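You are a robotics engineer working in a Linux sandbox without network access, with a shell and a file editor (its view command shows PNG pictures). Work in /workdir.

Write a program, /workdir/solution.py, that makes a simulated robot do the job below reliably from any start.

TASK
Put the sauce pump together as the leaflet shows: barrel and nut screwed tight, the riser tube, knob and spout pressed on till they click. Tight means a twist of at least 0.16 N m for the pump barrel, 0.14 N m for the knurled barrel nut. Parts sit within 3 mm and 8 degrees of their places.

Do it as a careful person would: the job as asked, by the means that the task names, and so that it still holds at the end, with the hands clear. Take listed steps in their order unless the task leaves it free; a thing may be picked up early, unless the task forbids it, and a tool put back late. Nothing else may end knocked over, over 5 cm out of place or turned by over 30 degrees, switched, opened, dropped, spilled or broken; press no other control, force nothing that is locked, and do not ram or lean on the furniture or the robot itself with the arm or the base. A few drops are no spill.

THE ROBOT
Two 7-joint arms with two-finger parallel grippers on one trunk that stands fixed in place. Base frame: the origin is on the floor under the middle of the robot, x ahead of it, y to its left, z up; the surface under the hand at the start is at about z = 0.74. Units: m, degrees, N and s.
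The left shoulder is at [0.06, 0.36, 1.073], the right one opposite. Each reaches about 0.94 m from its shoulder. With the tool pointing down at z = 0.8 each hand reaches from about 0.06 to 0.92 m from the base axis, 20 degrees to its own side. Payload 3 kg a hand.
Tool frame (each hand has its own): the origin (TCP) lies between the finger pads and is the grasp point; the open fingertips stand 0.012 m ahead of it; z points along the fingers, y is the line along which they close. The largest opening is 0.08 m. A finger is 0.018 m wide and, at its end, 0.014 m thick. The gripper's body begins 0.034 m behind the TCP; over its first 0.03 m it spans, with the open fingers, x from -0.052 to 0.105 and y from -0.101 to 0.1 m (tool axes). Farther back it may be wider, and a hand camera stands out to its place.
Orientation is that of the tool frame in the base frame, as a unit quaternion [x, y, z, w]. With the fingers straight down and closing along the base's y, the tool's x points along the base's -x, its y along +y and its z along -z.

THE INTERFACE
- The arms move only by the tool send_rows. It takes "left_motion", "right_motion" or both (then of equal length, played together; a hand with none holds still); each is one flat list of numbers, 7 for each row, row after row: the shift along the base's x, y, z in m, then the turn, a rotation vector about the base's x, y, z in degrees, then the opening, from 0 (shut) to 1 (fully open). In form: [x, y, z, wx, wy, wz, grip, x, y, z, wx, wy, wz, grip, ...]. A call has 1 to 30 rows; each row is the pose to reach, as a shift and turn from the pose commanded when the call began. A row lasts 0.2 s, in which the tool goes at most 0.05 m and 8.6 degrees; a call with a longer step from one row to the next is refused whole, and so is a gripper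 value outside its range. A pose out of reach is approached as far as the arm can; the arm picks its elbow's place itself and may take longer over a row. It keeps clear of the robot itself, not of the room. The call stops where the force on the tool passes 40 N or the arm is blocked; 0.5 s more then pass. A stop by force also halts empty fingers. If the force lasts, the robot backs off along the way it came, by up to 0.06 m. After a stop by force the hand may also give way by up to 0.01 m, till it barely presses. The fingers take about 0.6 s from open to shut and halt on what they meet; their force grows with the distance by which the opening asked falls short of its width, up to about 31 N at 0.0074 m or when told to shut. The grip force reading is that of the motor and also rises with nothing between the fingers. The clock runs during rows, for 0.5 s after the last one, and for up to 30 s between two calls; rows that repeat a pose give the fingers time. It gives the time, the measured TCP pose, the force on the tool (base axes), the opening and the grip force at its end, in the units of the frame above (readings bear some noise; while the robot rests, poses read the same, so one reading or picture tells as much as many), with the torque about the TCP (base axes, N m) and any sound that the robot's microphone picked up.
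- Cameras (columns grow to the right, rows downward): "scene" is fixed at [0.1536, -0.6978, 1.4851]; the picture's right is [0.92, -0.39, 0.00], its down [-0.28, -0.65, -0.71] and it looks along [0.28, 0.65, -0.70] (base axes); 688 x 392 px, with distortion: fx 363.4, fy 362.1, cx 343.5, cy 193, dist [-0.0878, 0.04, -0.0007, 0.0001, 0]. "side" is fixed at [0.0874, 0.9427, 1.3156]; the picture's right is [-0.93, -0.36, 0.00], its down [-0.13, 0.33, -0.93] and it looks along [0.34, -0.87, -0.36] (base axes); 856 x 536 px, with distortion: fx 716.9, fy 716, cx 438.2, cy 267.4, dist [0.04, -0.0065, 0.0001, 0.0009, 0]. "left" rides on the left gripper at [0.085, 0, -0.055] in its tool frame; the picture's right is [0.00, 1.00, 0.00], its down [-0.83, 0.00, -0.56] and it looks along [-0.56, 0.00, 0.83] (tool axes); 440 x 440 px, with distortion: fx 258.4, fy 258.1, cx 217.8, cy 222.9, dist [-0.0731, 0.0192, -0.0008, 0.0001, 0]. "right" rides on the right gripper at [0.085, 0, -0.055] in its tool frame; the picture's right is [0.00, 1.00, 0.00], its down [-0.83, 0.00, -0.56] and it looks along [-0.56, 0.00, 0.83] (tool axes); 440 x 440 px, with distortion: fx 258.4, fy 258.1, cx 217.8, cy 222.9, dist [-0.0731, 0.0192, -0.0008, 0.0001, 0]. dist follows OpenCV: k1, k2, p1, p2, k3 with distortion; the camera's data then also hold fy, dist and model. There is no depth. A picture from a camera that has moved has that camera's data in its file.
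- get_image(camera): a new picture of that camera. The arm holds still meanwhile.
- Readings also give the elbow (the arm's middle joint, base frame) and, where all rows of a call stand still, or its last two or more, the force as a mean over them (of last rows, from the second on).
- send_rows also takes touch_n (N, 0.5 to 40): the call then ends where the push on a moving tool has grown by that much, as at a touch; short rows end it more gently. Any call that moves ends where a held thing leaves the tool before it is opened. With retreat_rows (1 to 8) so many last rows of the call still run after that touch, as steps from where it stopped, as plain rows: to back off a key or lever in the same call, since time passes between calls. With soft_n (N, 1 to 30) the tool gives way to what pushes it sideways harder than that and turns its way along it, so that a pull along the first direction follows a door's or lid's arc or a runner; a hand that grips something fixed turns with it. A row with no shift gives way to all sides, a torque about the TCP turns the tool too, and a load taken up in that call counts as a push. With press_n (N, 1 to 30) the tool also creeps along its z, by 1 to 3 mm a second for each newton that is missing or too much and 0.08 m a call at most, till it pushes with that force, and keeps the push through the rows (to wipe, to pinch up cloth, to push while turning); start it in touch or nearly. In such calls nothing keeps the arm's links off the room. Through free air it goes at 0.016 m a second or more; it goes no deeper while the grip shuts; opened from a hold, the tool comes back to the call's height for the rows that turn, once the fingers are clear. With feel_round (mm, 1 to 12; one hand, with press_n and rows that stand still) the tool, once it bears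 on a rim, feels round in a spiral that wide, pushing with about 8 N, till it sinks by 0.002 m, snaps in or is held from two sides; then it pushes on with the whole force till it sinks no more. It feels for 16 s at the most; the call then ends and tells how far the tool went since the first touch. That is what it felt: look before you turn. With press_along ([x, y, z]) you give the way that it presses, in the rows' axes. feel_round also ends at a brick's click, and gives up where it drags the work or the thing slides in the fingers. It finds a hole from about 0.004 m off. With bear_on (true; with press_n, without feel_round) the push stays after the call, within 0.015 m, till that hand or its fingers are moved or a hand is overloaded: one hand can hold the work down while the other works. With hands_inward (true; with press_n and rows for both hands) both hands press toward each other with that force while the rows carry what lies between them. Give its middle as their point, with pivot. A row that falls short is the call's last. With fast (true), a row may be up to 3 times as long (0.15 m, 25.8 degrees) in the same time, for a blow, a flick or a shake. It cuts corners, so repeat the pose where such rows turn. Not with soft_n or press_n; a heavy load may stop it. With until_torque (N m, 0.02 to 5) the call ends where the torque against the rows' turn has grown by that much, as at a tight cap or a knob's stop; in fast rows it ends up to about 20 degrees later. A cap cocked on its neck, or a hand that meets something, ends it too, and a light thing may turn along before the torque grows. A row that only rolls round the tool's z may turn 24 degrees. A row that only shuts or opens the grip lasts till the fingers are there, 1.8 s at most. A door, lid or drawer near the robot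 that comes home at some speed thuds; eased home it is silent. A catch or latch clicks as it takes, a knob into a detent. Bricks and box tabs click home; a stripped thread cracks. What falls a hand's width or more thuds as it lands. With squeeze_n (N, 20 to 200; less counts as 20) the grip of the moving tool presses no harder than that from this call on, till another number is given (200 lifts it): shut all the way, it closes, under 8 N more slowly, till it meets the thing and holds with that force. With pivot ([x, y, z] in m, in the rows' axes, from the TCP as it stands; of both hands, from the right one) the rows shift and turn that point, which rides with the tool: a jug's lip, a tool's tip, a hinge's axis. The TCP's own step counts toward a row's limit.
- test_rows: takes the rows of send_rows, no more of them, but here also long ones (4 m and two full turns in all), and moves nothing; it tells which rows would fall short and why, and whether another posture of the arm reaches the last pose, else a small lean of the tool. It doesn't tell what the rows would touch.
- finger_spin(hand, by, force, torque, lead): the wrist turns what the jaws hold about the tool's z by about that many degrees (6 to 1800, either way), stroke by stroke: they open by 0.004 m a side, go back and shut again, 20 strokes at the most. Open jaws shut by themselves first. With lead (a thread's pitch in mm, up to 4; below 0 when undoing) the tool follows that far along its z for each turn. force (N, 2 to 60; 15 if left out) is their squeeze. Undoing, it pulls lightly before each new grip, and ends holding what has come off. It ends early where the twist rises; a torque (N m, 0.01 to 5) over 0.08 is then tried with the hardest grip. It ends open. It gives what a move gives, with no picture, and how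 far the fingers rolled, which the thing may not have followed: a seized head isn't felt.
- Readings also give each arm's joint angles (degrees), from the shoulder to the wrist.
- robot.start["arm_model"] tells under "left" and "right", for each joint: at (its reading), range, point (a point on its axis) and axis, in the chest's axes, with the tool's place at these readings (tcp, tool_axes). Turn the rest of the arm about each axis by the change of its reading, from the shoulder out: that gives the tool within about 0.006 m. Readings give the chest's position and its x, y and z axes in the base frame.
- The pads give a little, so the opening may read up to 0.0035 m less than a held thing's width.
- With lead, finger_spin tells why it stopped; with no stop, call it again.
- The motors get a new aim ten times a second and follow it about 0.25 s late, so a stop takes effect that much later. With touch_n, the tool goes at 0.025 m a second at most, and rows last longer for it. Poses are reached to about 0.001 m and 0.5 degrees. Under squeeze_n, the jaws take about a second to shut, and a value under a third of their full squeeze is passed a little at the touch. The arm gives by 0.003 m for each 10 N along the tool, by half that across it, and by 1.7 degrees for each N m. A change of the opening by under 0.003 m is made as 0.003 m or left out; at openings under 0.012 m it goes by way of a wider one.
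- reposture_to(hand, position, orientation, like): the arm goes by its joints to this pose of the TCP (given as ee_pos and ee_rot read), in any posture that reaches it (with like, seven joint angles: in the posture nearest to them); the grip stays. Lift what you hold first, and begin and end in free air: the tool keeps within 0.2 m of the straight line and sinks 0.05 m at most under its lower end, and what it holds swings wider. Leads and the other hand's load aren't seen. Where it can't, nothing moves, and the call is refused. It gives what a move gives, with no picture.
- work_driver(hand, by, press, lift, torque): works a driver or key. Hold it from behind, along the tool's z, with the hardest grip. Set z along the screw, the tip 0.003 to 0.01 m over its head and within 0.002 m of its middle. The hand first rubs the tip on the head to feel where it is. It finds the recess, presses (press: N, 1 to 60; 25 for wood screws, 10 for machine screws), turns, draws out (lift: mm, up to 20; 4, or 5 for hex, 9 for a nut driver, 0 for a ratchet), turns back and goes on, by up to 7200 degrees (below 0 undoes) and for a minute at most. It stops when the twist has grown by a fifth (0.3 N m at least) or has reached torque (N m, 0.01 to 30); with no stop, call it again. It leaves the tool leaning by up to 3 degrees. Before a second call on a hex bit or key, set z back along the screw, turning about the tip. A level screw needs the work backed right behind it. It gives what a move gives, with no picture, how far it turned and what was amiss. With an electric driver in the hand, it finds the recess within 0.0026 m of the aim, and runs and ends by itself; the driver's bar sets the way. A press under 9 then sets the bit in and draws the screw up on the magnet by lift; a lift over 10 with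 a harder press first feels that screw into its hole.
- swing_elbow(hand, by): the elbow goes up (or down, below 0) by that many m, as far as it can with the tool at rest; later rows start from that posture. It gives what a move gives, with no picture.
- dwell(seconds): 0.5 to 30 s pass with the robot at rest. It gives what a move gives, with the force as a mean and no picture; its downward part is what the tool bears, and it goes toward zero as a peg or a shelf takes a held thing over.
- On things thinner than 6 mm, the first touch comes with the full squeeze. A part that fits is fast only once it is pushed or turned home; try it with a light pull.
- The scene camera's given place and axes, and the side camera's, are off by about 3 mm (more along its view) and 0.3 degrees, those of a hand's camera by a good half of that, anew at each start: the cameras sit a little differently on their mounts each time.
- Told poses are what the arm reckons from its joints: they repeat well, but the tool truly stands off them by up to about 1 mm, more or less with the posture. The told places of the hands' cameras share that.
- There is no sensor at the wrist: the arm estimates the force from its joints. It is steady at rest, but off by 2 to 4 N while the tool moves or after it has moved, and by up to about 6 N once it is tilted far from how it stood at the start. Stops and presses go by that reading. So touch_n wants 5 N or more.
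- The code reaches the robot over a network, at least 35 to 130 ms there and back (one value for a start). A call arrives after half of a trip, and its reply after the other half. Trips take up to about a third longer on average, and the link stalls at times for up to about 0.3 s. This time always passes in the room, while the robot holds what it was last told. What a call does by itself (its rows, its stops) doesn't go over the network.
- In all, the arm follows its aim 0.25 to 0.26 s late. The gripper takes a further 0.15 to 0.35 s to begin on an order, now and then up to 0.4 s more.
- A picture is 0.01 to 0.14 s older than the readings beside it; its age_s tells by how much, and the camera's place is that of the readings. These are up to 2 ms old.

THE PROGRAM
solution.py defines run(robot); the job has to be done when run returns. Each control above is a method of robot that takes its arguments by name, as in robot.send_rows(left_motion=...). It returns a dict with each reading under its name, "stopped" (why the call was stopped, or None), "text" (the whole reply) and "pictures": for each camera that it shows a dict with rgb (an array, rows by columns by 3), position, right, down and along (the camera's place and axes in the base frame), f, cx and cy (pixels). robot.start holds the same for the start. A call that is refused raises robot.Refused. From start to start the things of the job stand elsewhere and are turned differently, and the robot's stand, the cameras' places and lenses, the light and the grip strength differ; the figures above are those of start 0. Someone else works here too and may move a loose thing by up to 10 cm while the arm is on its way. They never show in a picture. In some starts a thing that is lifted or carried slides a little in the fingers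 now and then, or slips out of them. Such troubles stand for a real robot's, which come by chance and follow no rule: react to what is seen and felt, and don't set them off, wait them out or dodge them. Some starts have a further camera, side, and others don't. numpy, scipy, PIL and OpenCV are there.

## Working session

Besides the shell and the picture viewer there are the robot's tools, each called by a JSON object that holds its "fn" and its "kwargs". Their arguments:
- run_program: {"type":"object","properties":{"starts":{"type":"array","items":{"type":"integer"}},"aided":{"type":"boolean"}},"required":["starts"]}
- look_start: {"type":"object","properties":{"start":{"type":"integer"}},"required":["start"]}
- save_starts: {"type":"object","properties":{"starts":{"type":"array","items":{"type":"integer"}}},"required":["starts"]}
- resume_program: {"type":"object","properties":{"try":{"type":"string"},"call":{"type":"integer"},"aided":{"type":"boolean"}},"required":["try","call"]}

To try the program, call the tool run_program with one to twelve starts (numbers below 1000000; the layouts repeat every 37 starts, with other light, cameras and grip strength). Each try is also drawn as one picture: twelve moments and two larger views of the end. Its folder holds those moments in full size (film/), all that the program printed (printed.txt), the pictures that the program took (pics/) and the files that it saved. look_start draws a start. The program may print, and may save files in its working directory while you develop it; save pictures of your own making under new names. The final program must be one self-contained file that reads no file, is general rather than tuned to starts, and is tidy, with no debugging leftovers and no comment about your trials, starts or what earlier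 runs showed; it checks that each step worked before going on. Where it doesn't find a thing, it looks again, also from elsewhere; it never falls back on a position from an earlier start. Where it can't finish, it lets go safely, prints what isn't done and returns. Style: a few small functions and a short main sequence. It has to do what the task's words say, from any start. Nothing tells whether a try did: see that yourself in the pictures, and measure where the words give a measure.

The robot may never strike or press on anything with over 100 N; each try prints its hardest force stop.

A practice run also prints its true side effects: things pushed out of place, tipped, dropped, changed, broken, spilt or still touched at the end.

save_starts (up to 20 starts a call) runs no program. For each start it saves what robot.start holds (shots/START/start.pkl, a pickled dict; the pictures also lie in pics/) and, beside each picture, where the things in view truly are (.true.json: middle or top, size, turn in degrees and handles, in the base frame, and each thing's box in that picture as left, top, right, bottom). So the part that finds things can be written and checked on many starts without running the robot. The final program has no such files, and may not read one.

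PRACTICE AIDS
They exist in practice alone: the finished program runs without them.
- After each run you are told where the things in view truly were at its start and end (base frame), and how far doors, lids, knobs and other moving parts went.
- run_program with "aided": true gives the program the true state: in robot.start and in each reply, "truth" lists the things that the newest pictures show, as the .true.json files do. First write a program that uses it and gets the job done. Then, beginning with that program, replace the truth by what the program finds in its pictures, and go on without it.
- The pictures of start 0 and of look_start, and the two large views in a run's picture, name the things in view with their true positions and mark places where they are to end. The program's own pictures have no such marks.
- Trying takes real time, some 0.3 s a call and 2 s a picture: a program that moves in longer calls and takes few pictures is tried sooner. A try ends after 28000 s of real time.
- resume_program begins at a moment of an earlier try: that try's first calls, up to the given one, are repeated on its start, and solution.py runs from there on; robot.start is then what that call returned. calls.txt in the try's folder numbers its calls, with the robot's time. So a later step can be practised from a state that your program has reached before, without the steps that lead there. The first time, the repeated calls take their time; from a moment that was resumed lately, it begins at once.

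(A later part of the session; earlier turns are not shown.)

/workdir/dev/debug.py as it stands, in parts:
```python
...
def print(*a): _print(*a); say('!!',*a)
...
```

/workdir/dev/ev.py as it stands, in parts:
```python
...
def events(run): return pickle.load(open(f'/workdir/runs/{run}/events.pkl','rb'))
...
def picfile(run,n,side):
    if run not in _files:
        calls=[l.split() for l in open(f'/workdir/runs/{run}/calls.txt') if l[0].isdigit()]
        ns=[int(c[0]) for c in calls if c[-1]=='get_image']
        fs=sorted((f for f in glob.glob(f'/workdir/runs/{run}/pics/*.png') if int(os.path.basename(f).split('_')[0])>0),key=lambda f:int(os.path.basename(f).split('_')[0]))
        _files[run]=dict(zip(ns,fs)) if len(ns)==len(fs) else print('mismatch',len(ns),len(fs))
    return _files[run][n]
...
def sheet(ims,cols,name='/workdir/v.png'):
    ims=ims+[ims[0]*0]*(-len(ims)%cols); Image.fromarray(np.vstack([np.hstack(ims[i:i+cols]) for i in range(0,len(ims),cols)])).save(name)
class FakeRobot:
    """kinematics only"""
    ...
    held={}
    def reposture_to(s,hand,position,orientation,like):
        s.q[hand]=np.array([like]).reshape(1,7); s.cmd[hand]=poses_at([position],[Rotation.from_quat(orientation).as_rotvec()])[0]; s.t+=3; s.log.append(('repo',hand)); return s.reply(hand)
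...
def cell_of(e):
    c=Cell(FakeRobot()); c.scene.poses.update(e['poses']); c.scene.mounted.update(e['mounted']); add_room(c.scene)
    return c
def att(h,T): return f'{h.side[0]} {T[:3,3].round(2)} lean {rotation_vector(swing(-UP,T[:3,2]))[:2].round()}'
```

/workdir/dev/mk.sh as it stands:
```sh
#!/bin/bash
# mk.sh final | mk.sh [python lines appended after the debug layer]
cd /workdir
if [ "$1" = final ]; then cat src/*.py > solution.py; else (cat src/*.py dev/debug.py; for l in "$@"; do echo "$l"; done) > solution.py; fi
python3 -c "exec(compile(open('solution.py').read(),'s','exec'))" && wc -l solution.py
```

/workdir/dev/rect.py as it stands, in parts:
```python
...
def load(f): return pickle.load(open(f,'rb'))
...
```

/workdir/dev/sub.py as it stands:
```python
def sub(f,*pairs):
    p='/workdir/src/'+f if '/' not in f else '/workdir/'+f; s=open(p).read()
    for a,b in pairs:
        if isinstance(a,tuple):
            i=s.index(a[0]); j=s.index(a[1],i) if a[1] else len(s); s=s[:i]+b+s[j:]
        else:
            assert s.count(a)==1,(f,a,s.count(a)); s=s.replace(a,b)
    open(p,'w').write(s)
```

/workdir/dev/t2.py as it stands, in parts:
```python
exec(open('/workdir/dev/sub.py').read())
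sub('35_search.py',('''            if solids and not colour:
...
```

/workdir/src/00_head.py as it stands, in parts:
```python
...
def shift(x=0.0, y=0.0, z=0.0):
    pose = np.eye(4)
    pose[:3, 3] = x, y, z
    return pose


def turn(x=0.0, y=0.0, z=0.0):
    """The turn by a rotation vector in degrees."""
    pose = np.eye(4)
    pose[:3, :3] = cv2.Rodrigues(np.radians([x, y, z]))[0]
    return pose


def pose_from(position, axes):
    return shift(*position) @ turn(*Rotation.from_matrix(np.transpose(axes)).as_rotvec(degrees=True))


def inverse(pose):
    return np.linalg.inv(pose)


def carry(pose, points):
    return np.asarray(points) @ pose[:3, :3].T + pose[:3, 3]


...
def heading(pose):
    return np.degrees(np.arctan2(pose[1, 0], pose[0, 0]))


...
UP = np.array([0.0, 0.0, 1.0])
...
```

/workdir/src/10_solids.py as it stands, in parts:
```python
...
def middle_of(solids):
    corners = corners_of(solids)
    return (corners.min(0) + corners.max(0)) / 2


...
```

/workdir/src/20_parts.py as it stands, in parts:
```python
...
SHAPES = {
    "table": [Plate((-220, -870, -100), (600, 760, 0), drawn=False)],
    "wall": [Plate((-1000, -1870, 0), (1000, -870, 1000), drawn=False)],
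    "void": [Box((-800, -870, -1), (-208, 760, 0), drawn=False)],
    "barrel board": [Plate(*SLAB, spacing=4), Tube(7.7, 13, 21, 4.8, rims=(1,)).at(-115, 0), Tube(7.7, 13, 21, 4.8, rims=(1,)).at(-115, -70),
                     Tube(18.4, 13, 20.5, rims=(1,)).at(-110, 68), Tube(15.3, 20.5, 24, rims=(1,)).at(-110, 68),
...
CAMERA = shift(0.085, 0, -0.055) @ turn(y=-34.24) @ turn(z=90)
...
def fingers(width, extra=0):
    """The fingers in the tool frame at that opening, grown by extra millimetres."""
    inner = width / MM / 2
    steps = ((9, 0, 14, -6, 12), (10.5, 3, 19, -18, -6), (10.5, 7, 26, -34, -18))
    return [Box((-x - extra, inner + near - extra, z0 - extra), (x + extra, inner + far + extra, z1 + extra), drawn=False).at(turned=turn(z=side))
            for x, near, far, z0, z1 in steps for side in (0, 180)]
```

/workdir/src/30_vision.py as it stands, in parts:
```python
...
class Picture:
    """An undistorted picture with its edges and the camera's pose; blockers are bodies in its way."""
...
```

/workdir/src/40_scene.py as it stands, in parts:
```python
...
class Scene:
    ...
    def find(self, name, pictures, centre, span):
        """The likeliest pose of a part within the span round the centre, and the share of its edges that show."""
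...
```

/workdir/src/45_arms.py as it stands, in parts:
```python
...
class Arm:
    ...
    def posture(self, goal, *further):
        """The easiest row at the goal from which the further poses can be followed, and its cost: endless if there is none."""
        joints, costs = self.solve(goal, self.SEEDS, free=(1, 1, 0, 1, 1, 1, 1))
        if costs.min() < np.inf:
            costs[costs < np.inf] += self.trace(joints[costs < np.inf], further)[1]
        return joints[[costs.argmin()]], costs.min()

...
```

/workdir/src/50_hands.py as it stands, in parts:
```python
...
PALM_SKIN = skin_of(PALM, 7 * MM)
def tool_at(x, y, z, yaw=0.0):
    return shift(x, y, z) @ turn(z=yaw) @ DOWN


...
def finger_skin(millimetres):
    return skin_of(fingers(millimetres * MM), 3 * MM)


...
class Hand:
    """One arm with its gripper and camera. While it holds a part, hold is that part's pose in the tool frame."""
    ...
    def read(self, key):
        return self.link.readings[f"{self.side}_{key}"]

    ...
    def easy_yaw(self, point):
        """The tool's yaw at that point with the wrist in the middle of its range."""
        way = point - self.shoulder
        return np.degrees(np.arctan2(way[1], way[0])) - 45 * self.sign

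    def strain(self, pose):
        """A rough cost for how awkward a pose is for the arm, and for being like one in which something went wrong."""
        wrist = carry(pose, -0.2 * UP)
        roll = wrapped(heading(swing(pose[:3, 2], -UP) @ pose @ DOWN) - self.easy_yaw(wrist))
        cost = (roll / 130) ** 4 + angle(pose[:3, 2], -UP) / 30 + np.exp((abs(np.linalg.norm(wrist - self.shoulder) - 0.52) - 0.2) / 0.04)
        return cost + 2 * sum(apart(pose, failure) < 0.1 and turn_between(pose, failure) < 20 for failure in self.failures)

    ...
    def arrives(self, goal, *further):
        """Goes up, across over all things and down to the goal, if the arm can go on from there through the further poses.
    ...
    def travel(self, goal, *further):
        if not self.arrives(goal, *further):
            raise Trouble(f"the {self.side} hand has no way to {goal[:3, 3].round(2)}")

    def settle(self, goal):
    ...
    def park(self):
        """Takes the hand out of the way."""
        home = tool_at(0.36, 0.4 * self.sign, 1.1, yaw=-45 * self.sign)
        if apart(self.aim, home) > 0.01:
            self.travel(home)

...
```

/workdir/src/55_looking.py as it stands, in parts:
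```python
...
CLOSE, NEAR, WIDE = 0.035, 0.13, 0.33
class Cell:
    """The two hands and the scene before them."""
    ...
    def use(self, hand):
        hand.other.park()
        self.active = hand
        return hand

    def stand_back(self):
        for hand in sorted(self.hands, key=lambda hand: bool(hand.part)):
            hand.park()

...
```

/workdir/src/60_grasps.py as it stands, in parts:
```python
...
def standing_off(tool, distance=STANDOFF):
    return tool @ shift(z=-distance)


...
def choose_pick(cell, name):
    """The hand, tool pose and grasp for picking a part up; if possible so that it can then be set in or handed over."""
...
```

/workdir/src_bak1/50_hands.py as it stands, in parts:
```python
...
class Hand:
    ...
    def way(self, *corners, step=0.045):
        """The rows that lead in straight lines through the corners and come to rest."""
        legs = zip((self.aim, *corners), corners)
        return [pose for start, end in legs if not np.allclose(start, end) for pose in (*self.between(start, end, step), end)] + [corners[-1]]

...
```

```bash
cd /workdir; grep -n "spout" runs/043_start140/log.txt | cut -c1-220 | head -20; cat dev/plan.py
```

```text
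17:[22 36s 266r]  find spout 0.33 share 0.39 err [ 1.4  0.3 -0.3] tilt 91.7/91
288:[448 936s 1453r] == spout
289:[452 947s 1467r]  find spout 0.04 share 0.46 err [ 0.9 -1.   0.4] tilt 92.9/91
290:[452 947s 1477r]  pick spout right [ 0.425 -0.327  0.773] lean [14.  8.] yaw 136 PASS cost 12.78 crowd 3.25
291:[456 963s 1488r]   refine pick spout 3 share 0.47 err [ 1.3 -0.7  0.7] tilt 91.3/91
292:[456 963s 1488r]   refine pick spout 1 share 0.59 err [ 1.3 -0.7  0.8] tilt 90.0/91
295:[462 971s 1496r]   hold spout share 0.5 moved(tool) [ 0.39 -0.01  0.15] turned 1.0 err [ 1.5 -0.5  0.4] tilt 91.9/90
297:[464 977s 1506r]   hold spout share 0.49 moved(tool) [-1.15 -0.03  0.66] turned 0.47 err [ 1.1 -1.1 -0.9] tilt 53.3/51
298:[467 981s 1511r]   fit hand_over spout share 0.56 moved [-0.63  0.14  0.09] err [ 0.3 -1.  -1.3] tilt 53.1/51
302:[475 992s 1525r]   hold spout share 0.47 moved(tool) [ 0.56 -0.    0.45] turned 0.18 err [ 0.3 -0.7 -1.3] tilt 53.5/52
303:[477 996s 1529r]   hold spout share 0.37 moved(tool) [-0.06 -0.02 -0.01] turned 0.06 err [ 0.   0.2 -1.4] tilt 0.2/1
312:[495 1024s 1588r]   sits spout share 0.27 off [-0.73 -0.74  0.85] err [ 3.8  1.1 -1.1] tilt 0.0/0
314:[497 1029s 1594r]   sits spout share 0.56 off [-0.12  0.16  0.11] err [ 1.4  0.3 -2.3] tilt 0.0/0
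315:[497 1029s 1594r]  done spout err [ 1.5  0.3 -2.4] tilt 0.0/0
exec(open('/workdir/dev/ev.py').read())
import time
VERB=sys.argv[1]=='m'
Hand.check_grip=lambda h,s:None
def dry(run,verbose):
    f=sorted(glob.glob(f'/workdir/runs/{run}/state_*.pkl'),key=lambda f:int(f.split('_')[-1][:-4]))[0]
    c=cell_of(pickle.load(open(f,'rb'))); s=c.scene; R=c.link.robot; out=[]
    for e in events(run):
        if e['kind']=='find' and e['span']<0.1 and e['result'][1]>0.36 and e['name'] not in ('barrel',) and apart(e['result'][0],s.poses.get(e['name'],np.eye(4)))<0.02: s.poses[e['name']]=e['result'][0]
    for n in PLACES:
        t=time.time(); R.log=[]; msg=''
        try:
            if n not in s.poses: raise Trouble('not found')
            h,tool,g=choose_pick(c,n); h.opening=g.ready; c.use(h).travel(standing_off(tool),tool); h.move(tool)
            h.part,h.grasp,h.hold,h.opening=n,g,inverse(g.pose),g.shut; del s.poses[n]; h.move(shift(z=0.05)@h.aim); msg+='' if VERB and n in SCREWED else f'{att(h,tool)} c{g.cost:.1f} w{g.width*1000:.0f}'
            if not g.final:
                k=h.other; g=meet(c,h); T=h.aim@h.hold@g.pose; k.opening=g.ready; k.travel(standing_off(T,0.1),T); k.move(T); msg+=f' meet {att(h,h.aim)} {att(k,T)}'
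                k.part,k.grasp,k.hold=n,g,inverse(g.pose); h.part=None; h.move(standing_off(h.aim,0.08)); h=c.use(k)
            for _,tool,spin in settings(h,n,h.grasp,h.hold):
                if h.arrives(hovering(s,n,tool,h.hold),tool): break
            else: raise Trouble('cannot set')
            h.move(tool); h.part=None; s.poses[n]=s.place(n); h.move(shift(z=0.03)@h.aim)
            if n in SCREWED:
                h,st=choose_stroke(c,n,(HANDLES[n][0].width+13)*MM); c.use(h).travel(*strokes_ahead(st)); h.move(st[0]); msg+=f' stroke {att(h,st[0])} {len(st)} {h.joints.round()}'
                for _ in range(3): h.follow(st[1:-2]); h.follow(st[-3::-1])
                msg+=f' {h.joints.round()}'; h.move(standing_off(h.aim))
        except Trouble as tr: msg+=f' !!!! {tr}'
        for h in c.hands: h.part=None
        s.mounted[n]=inverse(s.poses['block'])@s.place(n); s.poses.pop(n,None)
        awk=[l for l in R.log if l[0]=='awkward']
        if verbose or '!!!!' in msg or awk or n in ('barrel','nut') and VERB: out.append(f'  {n} {msg} repo {len(R.log)-len(awk)} {time.time()-t:.1f}s {[(a[1][0],a[2].astype(int).tolist(),a[3]) for a in awk[:1]]}')
    return f'{run} t={R.t:.0f}\n'+'\n'.join(out)
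if __name__=='__main__':
    import multiprocessing as mp
    v=sys.argv[1]=='v'; runs=sys.argv[2:]
    with mp.Pool(2) as P:
        for o in P.starmap(dry,[(r,v) for r in runs]): print(o)
```

```bash
cd /workdir; python3 - <<'E'
exec(open('/workdir/dev/ev.py').read())
ims=[]
for run,ns in (('049_start212',(69,84,93)),('048_start202',(73,90,96)),('049_start214',(478,480))):
    for n in ns:
        try: f=picfile(run,n,None)
        except KeyError: f=sorted(glob.glob(f'runs/{run}/pics/*.png'),key=lambda f:int(os.path.basename(f).split('_')[0]))[-1 if n==480 else -2]
        im=np.array(Image.open(f).convert('RGB')); cv2.putText(im,f'{run[-3:]} {n}',(5,20),0,0.6,(255,0,0),2); ims.append(im)
sheet(ims,4)
E
```

```text
(no output)
```

View /workdir/v.png

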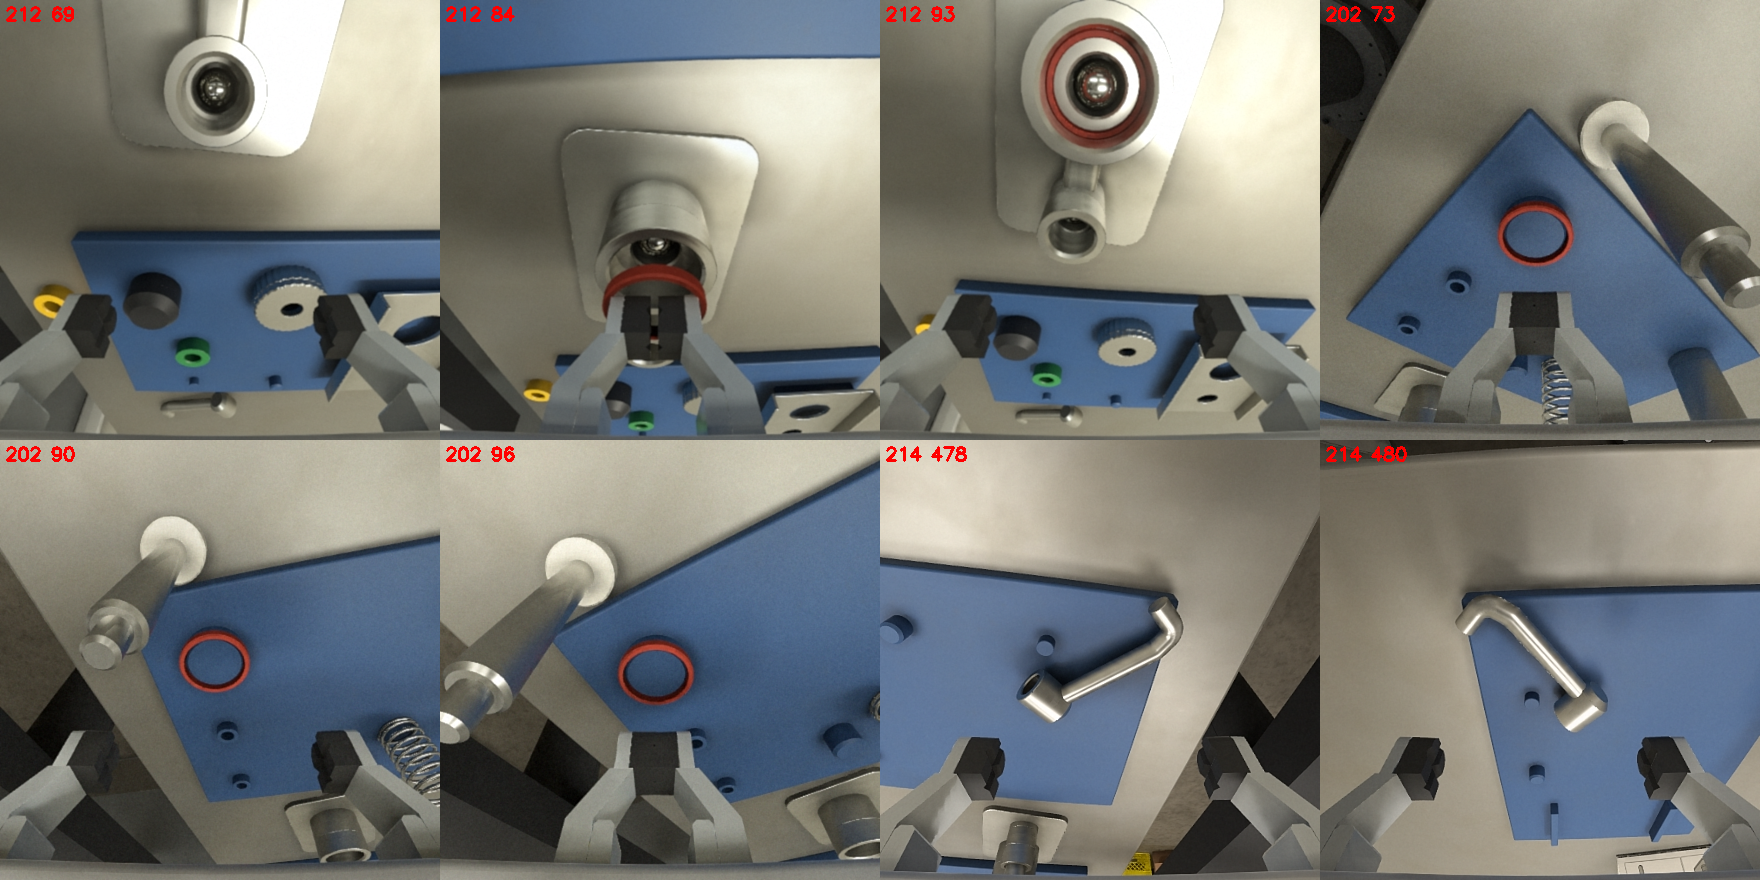

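```bash
cd /workdir; cat > dev/c214.py <<'E'
exec(open('/workdir/dev/ev.py').read())
import time
Hand.check_grip=lambda h,s:None
def make():
    e=[e for e in events('043_start140') if e['kind']=='find' and e['name']=='spout' and e['span']<0.1][0]
    c=cell_of(e); s=c.scene
    s.poses['block']=shift(0.452,-0.020,0.74)@turn(z=-8)
    ps=[]
    for n in (478,480):
        try: f=picfile('049_start214',n,None)
        except KeyError: continue
        d=json.load(open(f[:-4]+'.json')); d['rgb']=np.array(Image.open(f).convert('RGB'))
        cam=pose_from(d['position'],[d['right'],d['down'],d['along']]); ps.append(Picture(d,cam,[(fingers(0.08,1.5),cam@inverse(CAMERA))]))
    s.poses['spout']=e['result'][0]
    if len(ps)==2: s.poses['spout']=s.find('spout',ps,carry(s.poses['spout'],middle_of(SHAPES['spout'])),CLOSE)[0]
    return c
if __name__=='__main__':
    c=make(); s=c.scene; c.stand_back()
    print({k:(p[:3,3].round(3).tolist(),round(heading(p))) for k,p in s.poses.items()})
    for i in range(8):
        t=time.time(); h,tool,g=choose_pick(c,'spout'); print(att(h,tool),g.cost,round(h.strain(tool),1),h.arm.posture(standing_off(tool),tool),round(time.time()-t,1))
        h.opening=g.ready
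        try: c.use(h).travel(standing_off(tool),tool); print('ok'); break
        except Trouble as tr: print(tr); c.active.failures.append(c.active.aim)
        if i==1: break
E
python3 dev/c214.py
```

```text
{'barrel board': ([0.505, 0.165, 0.74], 0), 'lid board': ([0.505, -0.275, 0.74], 0), 'table': ([0.505, 0.165, 0.74], 0), 'wall': ([0.505, 0.165, 0.74], 0), 'leaflet': ([0.73, -0.117, 0.741], 10), 'block': ([0.452, -0.02, 0.74], -8), 'spout': ([0.427, -0.328, 0.766], 46)}
r [ 0.43 -0.33  0.77] lean [14.  8.] 12.783333333333333 0.9 (array([[   2.05246113,    8.66432949,    0.        ,  154.15023607,   30.88356845,   28.03497718, -163.0597513 ]]), np.float64(1.1190331390680486)) 9.1
ok
```

```bash
cd /workdir; cp -r src src_bak6; dev/mk.sh
```

```text
1930 solution.py
```

{"fn": "run_program", "kwargs": {"starts": [214], "aided": true}}

```text
start 214: the program ran to its end; ended at 1188 s after 521 calls; force stops 0; side effects: none; picture: runs/050_start214/film.png
truly, at the start (base frame, m): valve block middle [0.448, -0.045, 0.764], turned -97.0 degrees; large valve ball middle [0.39, 0.165, 0.771], turned -90.0 degrees; small valve ball middle [0.39, 0.095, 0.767], turned -90.0 degrees; barrel seal middle [0.395, 0.233, 0.764], turned -90.0 degrees; pump lid middle [0.605, -0.275, 0.772], turned -90.0 degrees; return spring middle [0.436, 0.151, 0.78], turned -149.0 degrees; plunger middle [0.355, 0.292, 0.794], turned 116.0 degrees; portion collar middle [0.428, -0.273, 0.759], turned 24.0 degrees; portion collar middle [0.328, -0.262, 0.746], turned 86.0 degrees; pump barrel middle [0.605, 0.225, 0.798], turned -90.0 degrees; riser tube middle [0.569, 0.124, 0.768], turned -139.0 degrees; knurled barrel nut middle [0.495, -0.21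, 0.762], turned -90.0 degrees; plunger knob middle [0.354, -0.199, 0.765], turned 110.0 degrees; sauce spout middle [0.387, -0.343, 0.762], turned -141.0 degrees; lid board middle [0.505, -0.275, 0.752], turned -90.0 degrees; sauce pump leaflet middle [0.812, -0.017, 0.873], turned -80.0 degrees
truly, at the end (base frame, m): valve block middle [0.448, -0.043, 0.764], turned -97.0 degrees; large valve ball middle [0.451, -0.019, 0.757], turned -155.0 degrees; small valve ball middle [0.443, -0.084, 0.76], turned -88.0 degrees; barrel seal middle [0.45, -0.019, 0.773], turned -151.0 degrees; pump lid middle [0.447, -0.048, 0.857], turned -98.0 degrees; return spring middle [0.45, -0.019, 0.797], turned -141.0 degrees; plunger middle [0.45, -0.019, 0.879], turned 79.0 degrees; portion collar middle [0.451, -0.019, 0.878], turned 13.0 degrees; portion collar middle [0.451, -0.019, 0.89], turned -175.0 degrees; pump barrel middle [0.451, -0.019, 0.821], turned -140.0 degrees; riser tube middle [0.443, -0.085, 0.839], turned 36.0 degrees; knurled barrel nut middle [0.451, -0.019, 0.863], turned -96.0 degrees; plunger knob middle [0.45, -0.019, 0.935], turned 88.0 degrees; sauce spout middle [0.403, -0.079, 0.914], turned -98.0 degrees; lid board middle [0.505, -0.275, 0.752], turned -90.0 degrees; barrel board middle [0.505, 0.165, 0.757], turned -90.0 degrees
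Trying again: the left hand has no way to [ 0.33 -0.26  0.8 ].
Trying again: the left hand did not get through: out of reach.
The pump is assembled.
```

```bash
cd /workdir; grep -n "pick \(spout\|yellow\)\|Trying\|reply\|== " runs/050_start214/log.txt | cut -c1-330 | tail -22
```

```text
115:[182 407s 589r] == riser
134:[223 484s 699r]    reply: ['heard: snap']
140:[228 489s 707r] == lid
156:[254 548s 779r] == spring
173:[277 603s 853r] == plunger
189:[299 648s 908r] == nut
238:[375 845s 1179r]    reply: ['stopped in row 14 (right hand): the torque grew by the amount asked; the commanded pose is now the measured one']
244:[381 855s 1192r] == yellow collar
246:[385 867s 1206r]  pick yellow collar right [ 0.428 -0.273  0.772] lean [ 0. -0.] yaw 83 final cost 1.33 crowd 2.62
247:[387 879s 1212r]   refine pick yellow collar 3 share 0.78 err [-0.1 -0.1  0.1] tilt 0.0/0
248:[387 879s 1212r]   refine pick yellow collar 1 share 0.72 err [-0.1  0.6 -0.7] tilt 0.0/0
260:[402 905s 1240r] == green collar
263:[407 932s 1270r] !! Trying again: the left hand has no way to [ 0.33 -0.26  0.8 ].
267:[414 964s 1301r]    reply: ['left hand out of reach, approached as far as the arm can: row 26 (row 26: the arm would meet the other arm; short by 0.004 m and 0.0 degrees)']
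268:[414 964s 1301r] !! Trying again: the left hand did not get through: out of reach.
286:[439 1032s 1384r] == knob
298:[466 1084s 1468r]    reply: ['heard: snap']
304:[471 1089s 1479r] == spout
306:[475 1101s 1504r]  pick spout right [ 0.428 -0.328  0.77 ] lean [33. 34.] yaw -44 PASS cost 11.25 crowd 6.52
307:[477 1122s 1519r]   refine pick spout 3 share 0.56 err [ 1.1 -0.5  0.2] tilt 91.6/91
308:[477 1122s 1519r]   refine pick spout 1 share 0.59 err [ 1.1 -0.4  0. ] tilt 91.0/91
323:[511 1175s 1608r]    reply: ['heard: snap']
```

```bash
cd /workdir; sed -n 260,272p runs/050_start214/log.txt | cut -c1-250; cat > dev/home.py <<'E'
exec(open('/workdir/dev/ev.py').read())
c=Cell(FakeRobot()); L,R=c.hands
def balls(h,q):
    links=h.arm.links(q)[0]; pts=np.array([carry(links[i],h.arm.points[i]) for i in range(7)]); T=links[-1]@h.arm.tool
    chain=[pts[1],pts[3],pts[5],carry(T,-0.2*UP),carry(T,-0.1*UP)]
    P=np.vstack([np.linspace(a,b,6) for a,b in zip(chain,chain[1:])]); r=np.full(len(P),0.07)
    G=carry(T,PALM_SKIN[::25]); F=carry(T,finger_skin(80)[::60])
    return np.vstack([P,G,F]),np.r_[r,np.zeros(len(G)+len(F))]
work=[]
for x,y,z,yaw in itertools.product(np.arange(0.28,0.7,0.06),np.arange(-0.42,-0.05,0.06),(0.76,0.9,1.02),(-90,0,90)):
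    T=tool_at(x,y,z,L.easy_yaw(np.array([x,y,z]))+yaw); q,cost=L.arm.posture(T)
    if cost<np.inf: work.append((T,*balls(L,q)))
print(len(work))
for x,y,z in [(0.36,-0.4,1.1),(0.36,-0.4,1.25),(0.36,-0.4,1.35),(0.5,-0.42,1.2),(0.5,-0.42,1.3),(0.45,-0.42,1.35),(0.6,-0.42,1.2),(0.6,-0.42,1.3),(0.55,-0.42,1.35),(0.45,-0.42,1.4),(0.36,-0.42,1.45)]:
  for yaw in (45,90,0):
    q,cost=R.arm.posture(tool_at(x,y,z,yaw)); P,r=balls(R,q)
    d=np.array([(np.linalg.norm(P[:,None]-Q[None],axis=2)-r[:,None]-s[None]).min() for T,Q,s in work])
    print((x,y,z,yaw),q.round().astype(int)[0],round(cost,2),'min',d.min().round(3),'n<3cm',(d<0.03).sum(),'ymin',(P[:,1]-r).min().round(3),'zmax',(P[:,2]+r).max().round(2))
E
python3 dev/home.py
```

```text
[402 905s 1240r] == green collar
[406 918s 1253r]  find green collar 0.04 share 0.72 err [ 0.3 -0.1 -0.2] tilt 0.0/0
[406 918s 1260r]  pick green collar left [ 0.328 -0.262  0.759] lean [-0. -0.] yaw -175 final cost 1.33 crowd 4.16
[407 932s 1270r] !! Trying again: the left hand has no way to [ 0.33 -0.26  0.8 ].
[412 945s 1283r]  find green collar 0.04 share 0.73 err [0.  0.1 0.2] tilt 0.0/0
[412 945s 1290r]  pick green collar left [ 0.328 -0.262  0.759] lean [-0.  0.] yaw -172 final cost 1.33 crowd 3.84
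[413 958s 1297r]    REFUSED reposture_to {'like': [66.672, 26.614, 0.003, 93.577, -0.012, 59.809, -105.321], 'position': [0.328, -0.262, 0.99], 'orientation': [0.998, 0.07, -0.0, 0.0]} [[0.0, -47.4, -6.5, 155.2, -4.8, 72.2, -48.0], [-3.9, -47.2, -3.2
[414 964s 1301r]    reply: ['left hand out of reach, approached as far as the arm can: row 26 (row 26: the arm would meet the other arm; short by 0.004 m and 0.0 degrees)']
[414 964s 1301r] !! Trying again: the left hand did not get through: out of reach.
[419 979s 1315r]  find green collar 0.04 share 0.71 err [0.3 0.2 0.2] tilt 0.0/0
[419 979s 1324r]  pick green collar left [ 0.328 -0.262  0.759] lean [-0. -0.] yaw -164 final cost 1.33 crowd 4.23
[420 995s 1333r]    REFUSED reposture_to {'like': [66.653, 27.87, 0.003, 94.673, -0.012, 57.457, -97.406], 'position': [0.328, -0.262, 0.97], 'orientation': [0.99, 0.139, -0.0, 0.0]} [[0.0, -47.9, -6.4, 155.5, -5.2, 72.0, -47.7], [-0.3, -47.5, -6.2, 
[421 1001s 1336r]    REFUSED reposture_to {'like': [66.653, 27.87, 0.003, 94.673, -0.012, 57.457, -97.406], 'position': [0.328, -0.262, 0.97], 'orientation': [0.99, 0.139, -0.0, 0.0]} [[46.7, 29.8, 23.7, 94.6, -13.5, 58.2, -89.3], [-0.3, -47.4, -6.1,
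294
(0.36, -0.4, 1.1, 45) [ -8 -47   0 155   0  72 -53] 0.32 min -0.095 n<3cm 45 ymin -0.489 zmax 1.42
(0.36, -0.4, 1.1, 90) [ -8 -47   0 155   0  72 -98] 0.32 min -0.095 n<3cm 42 ymin -0.495 zmax 1.42
(0.36, -0.4, 1.1, 0) [ -8 -47   0 155   0  72  -8] 0.32 min -0.095 n<3cm 57 ymin -0.502 zmax 1.42
(0.36, -0.4, 1.25, 45) [ -8 -45   0 132   0  93 -53] 0.09 min -0.042 n<3cm 15 ymin -0.489 zmax 1.53
(0.36, -0.4, 1.25, 90) [ -8 -45   0 132   0  93 -98] 0.09 min -0.022 n<3cm 15 ymin -0.495 zmax 1.53
(0.36, -0.4, 1.25, 0) [ -8 -45   0 132   0  93  -8] 0.09 min -0.042 n<3cm 16 ymin -0.502 zmax 1.53
(0.36, -0.4, 1.35, 45) [ -8 -38   0 112   0 106 -53] 0.04 min 0.05 n<3cm 0 ymin -0.489 zmax 1.63
(0.36, -0.4, 1.35, 90) [ -8 -38   0 112   0 106 -98] 0.04 min 0.05 n<3cm 0 ymin -0.495 zmax 1.63
(0.36, -0.4, 1.35, 0) [ -8 -38   0 112   0 106  -8] 0.04 min 0.05 n<3cm 0 ymin -0.502 zmax 1.63
(0.5, -0.42, 1.2, 45) [ -8 -21   0 122   0  79 -53] 0.04 min -0.011 n<3cm 9 ymin -0.509 zmax 1.48
(0.5, -0.42, 1.2, 90) [ -8 -21   0 122   0  79 -98] 0.04 min 0.01 n<3cm 6 ymin -0.515 zmax 1.48
(0.5, -0.42, 1.2, 0) [ -8 -21   0 122   0  79  -8] 0.04 min -0.02 n<3cm 12 ymin -0.522 zmax 1.48
(0.5, -0.42, 1.3, 45) [ -8 -18   0 105   0  94 -53] 0.02 min 0.037 n<3cm 0 ymin -0.509 zmax 1.58
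(0.5, -0.42, 1.3, 90) [ -8 -18   0 105   0  94 -98] 0.02 min 0.05 n<3cm 0 ymin -0.515 zmax 1.58
(0.5, -0.42, 1.3, 0) [ -8 -18   0 105   0  94  -8] 0.02 min 0.041 n<3cm 0 ymin -0.522 zmax 1.58
(0.45, -0.42, 1.35, 45) [ -9 -24   0 102   0 102 -54] 0.02 min 0.05 n<3cm 0 ymin -0.509 zmax 1.63
(0.45, -0.42, 1.35, 90) [ -9 -24   0 102   0 102 -99] 0.02 min 0.05 n<3cm 0 ymin -0.515 zmax 1.63
(0.45, -0.42, 1.35, 0) [ -9 -24   0 102   0 102  -9] 0.02 min 0.05 n<3cm 0 ymin -0.522 zmax 1.63
(0.6, -0.42, 1.2, 45) [ -6  -4   0 104   0  80 -51] 0.01 min 0.019 n<3cm 3 ymin -0.509 zmax 1.48
(0.6, -0.42, 1.2, 90) [ -6  -4   0 104   0  80 -96] 0.01 min 0.041 n<3cm 0 ymin -0.515 zmax 1.48
(0.6, -0.42, 1.2, 0) [ -6  -4   0 104   0  80  -6] 0.01 min 0.041 n<3cm 0 ymin -0.522 zmax 1.48
(0.6, -0.42, 1.3, 45) [ -6   0   0  85   0  95 -51] 0.01 min 0.031 n<3cm 0 ymin -0.509 zmax 1.58
(0.6, -0.42, 1.3, 90) [ -6   0   0  85   0  95 -96] 0.01 min 0.031 n<3cm 0 ymin -0.515 zmax 1.58
(0.6, -0.42, 1.3, 0) [-6  0  0 85  0 95 -6] 0.01 min 0.031 n<3cm 0 ymin -0.522 zmax 1.58
(0.55, -0.42, 1.35, 45) [ -7  -6   0  84   0 102 -52] 0.01 min 0.045 n<3cm 0 ymin -0.509 zmax 1.63
(0.55, -0.42, 1.35, 90) [ -7  -6   0  84   0 102 -97] 0.01 min 0.045 n<3cm 0 ymin -0.515 zmax 1.63
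(0.55, -0.42, 1.35, 0) [ -7  -6   0  84   0 102  -7] 0.01 min 0.045 n<3cm 0 ymin -0.522 zmax 1.63
(0.45, -0.42, 1.4, 45) [ -9 -19   0  89   0 110 -54] 0.02 min 0.05 n<3cm 0 ymin -0.509 zmax 1.68
(0.45, -0.42, 1.4, 90) [ -9 -19   0  89   0 110 -99] 0.02 min 0.05 n<3cm 0 ymin -0.515 zmax 1.68
(0.45, -0.42, 1.4, 0) [ -9 -19   0  89   0 110  -9] 0.02 min 0.05 n<3cm 0 ymin -0.522 zmax 1.68
(0.36, -0.42, 1.45, 45) [-11 -27   0  87   0 120 -56] 0.03 min 0.05 n<3cm 0 ymin -0.509 zmax 1.73
(0.36, -0.42, 1.45, 90) [ -11  -27    0   87    0  120 -101] 0.03 min 0.05 n<3cm 0 ymin -0.515 zmax 1.73
(0.36, -0.42, 1.45, 0) [-11 -27   0  87   0 120 -11] 0.03 min 0.05 n<3cm 0 ymin -0.522 zmax 1.73
```

```bash
cd /workdir; python3 - <<'E'
exec(open('dev/sub.py').read())
sub('src/50_hands.py',('''        """Takes the hand out of the way."""
        home = tool_at(0.36, 0.4 * self.sign, 1.1, yaw=-45 * self.sign)''','''        """Takes the hand out of the way; an empty one so high that the other can reach under it."""
        home = tool_at(0.42, 0.4 * self.sign, 1.1 if self.part else 1.35, yaw=-45 * self.sign)'''),
('''        if not self.arrives(goal, *further):
            raise''','''        if not self.arrives(goal, *further):
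            self.failures.append(goal)
            raise'''))
E
sed -i 's/home = tool_at(0.42, 0.4/home = tool_at(0.36, 0.4/' src/50_hands.py; grep -n "home = " src/50_hands.py
time python3 dev/plan.py q $(ls -d runs/042_* runs/043_* runs/050_* | xargs -n1 basename) 2>&1 | cut -c1-250 | paste -sd' ' | cut -c1-3000
```

```text
210:        home = tool_at(0.36, 0.4 * self.sign, 1.1 if self.part else 1.35, yaw=-45 * self.sign)
Still running in the background as job /tmp/bash_jobs.1000/2997056ac27d (pid 4453).
```

```bash
cat /tmp/bash_jobs.1000/2997056ac27d/stdout /tmp/bash_jobs.1000/2997056ac27d/stderr
```

```text
210:        home = tool_at(0.36, 0.4 * self.sign, 1.1 if self.part else 1.35, yaw=-45 * self.sign)
042_start115 t=279  042_start116 t=282  042_start119 t=293   knob r [ 0.34 -0.15  0.77] lean [ -4. -19.] c2.2 w38 repo 2 3.5s [('r', [35, -19, 1, 170, -43, 21, -118], 0)] 042_start128 t=269  042_start132 t=269  042_start133 t=287  042_start134 t=285   green collar r [ 0.39 -0.31  0.77] lean [10. -8.] c5.5 w29 repo 3 7.1s [('r', [16, -7, -2, 170, 47, 10, -21], 1)] 042_start135 t=264  042_start136 t=275  042_start137 t=260  043_start138 t=265  043_start139 t=275  043_start140 t=291  043_start141 t=283  043_start142 t=281  043_start143 t=274  043_start144 t=284  043_start145 t=273  043_start146 t=284  043_start147 t=266  050_start214 t=298 

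real	12m2.641s
user	20m43.499s
sys	0m0.838s
```

```bash
cd /workdir; dev/mk.sh final; cp solution.py old/final_051.py; cp -r src src_bak7
```

```text
1822 solution.py
```

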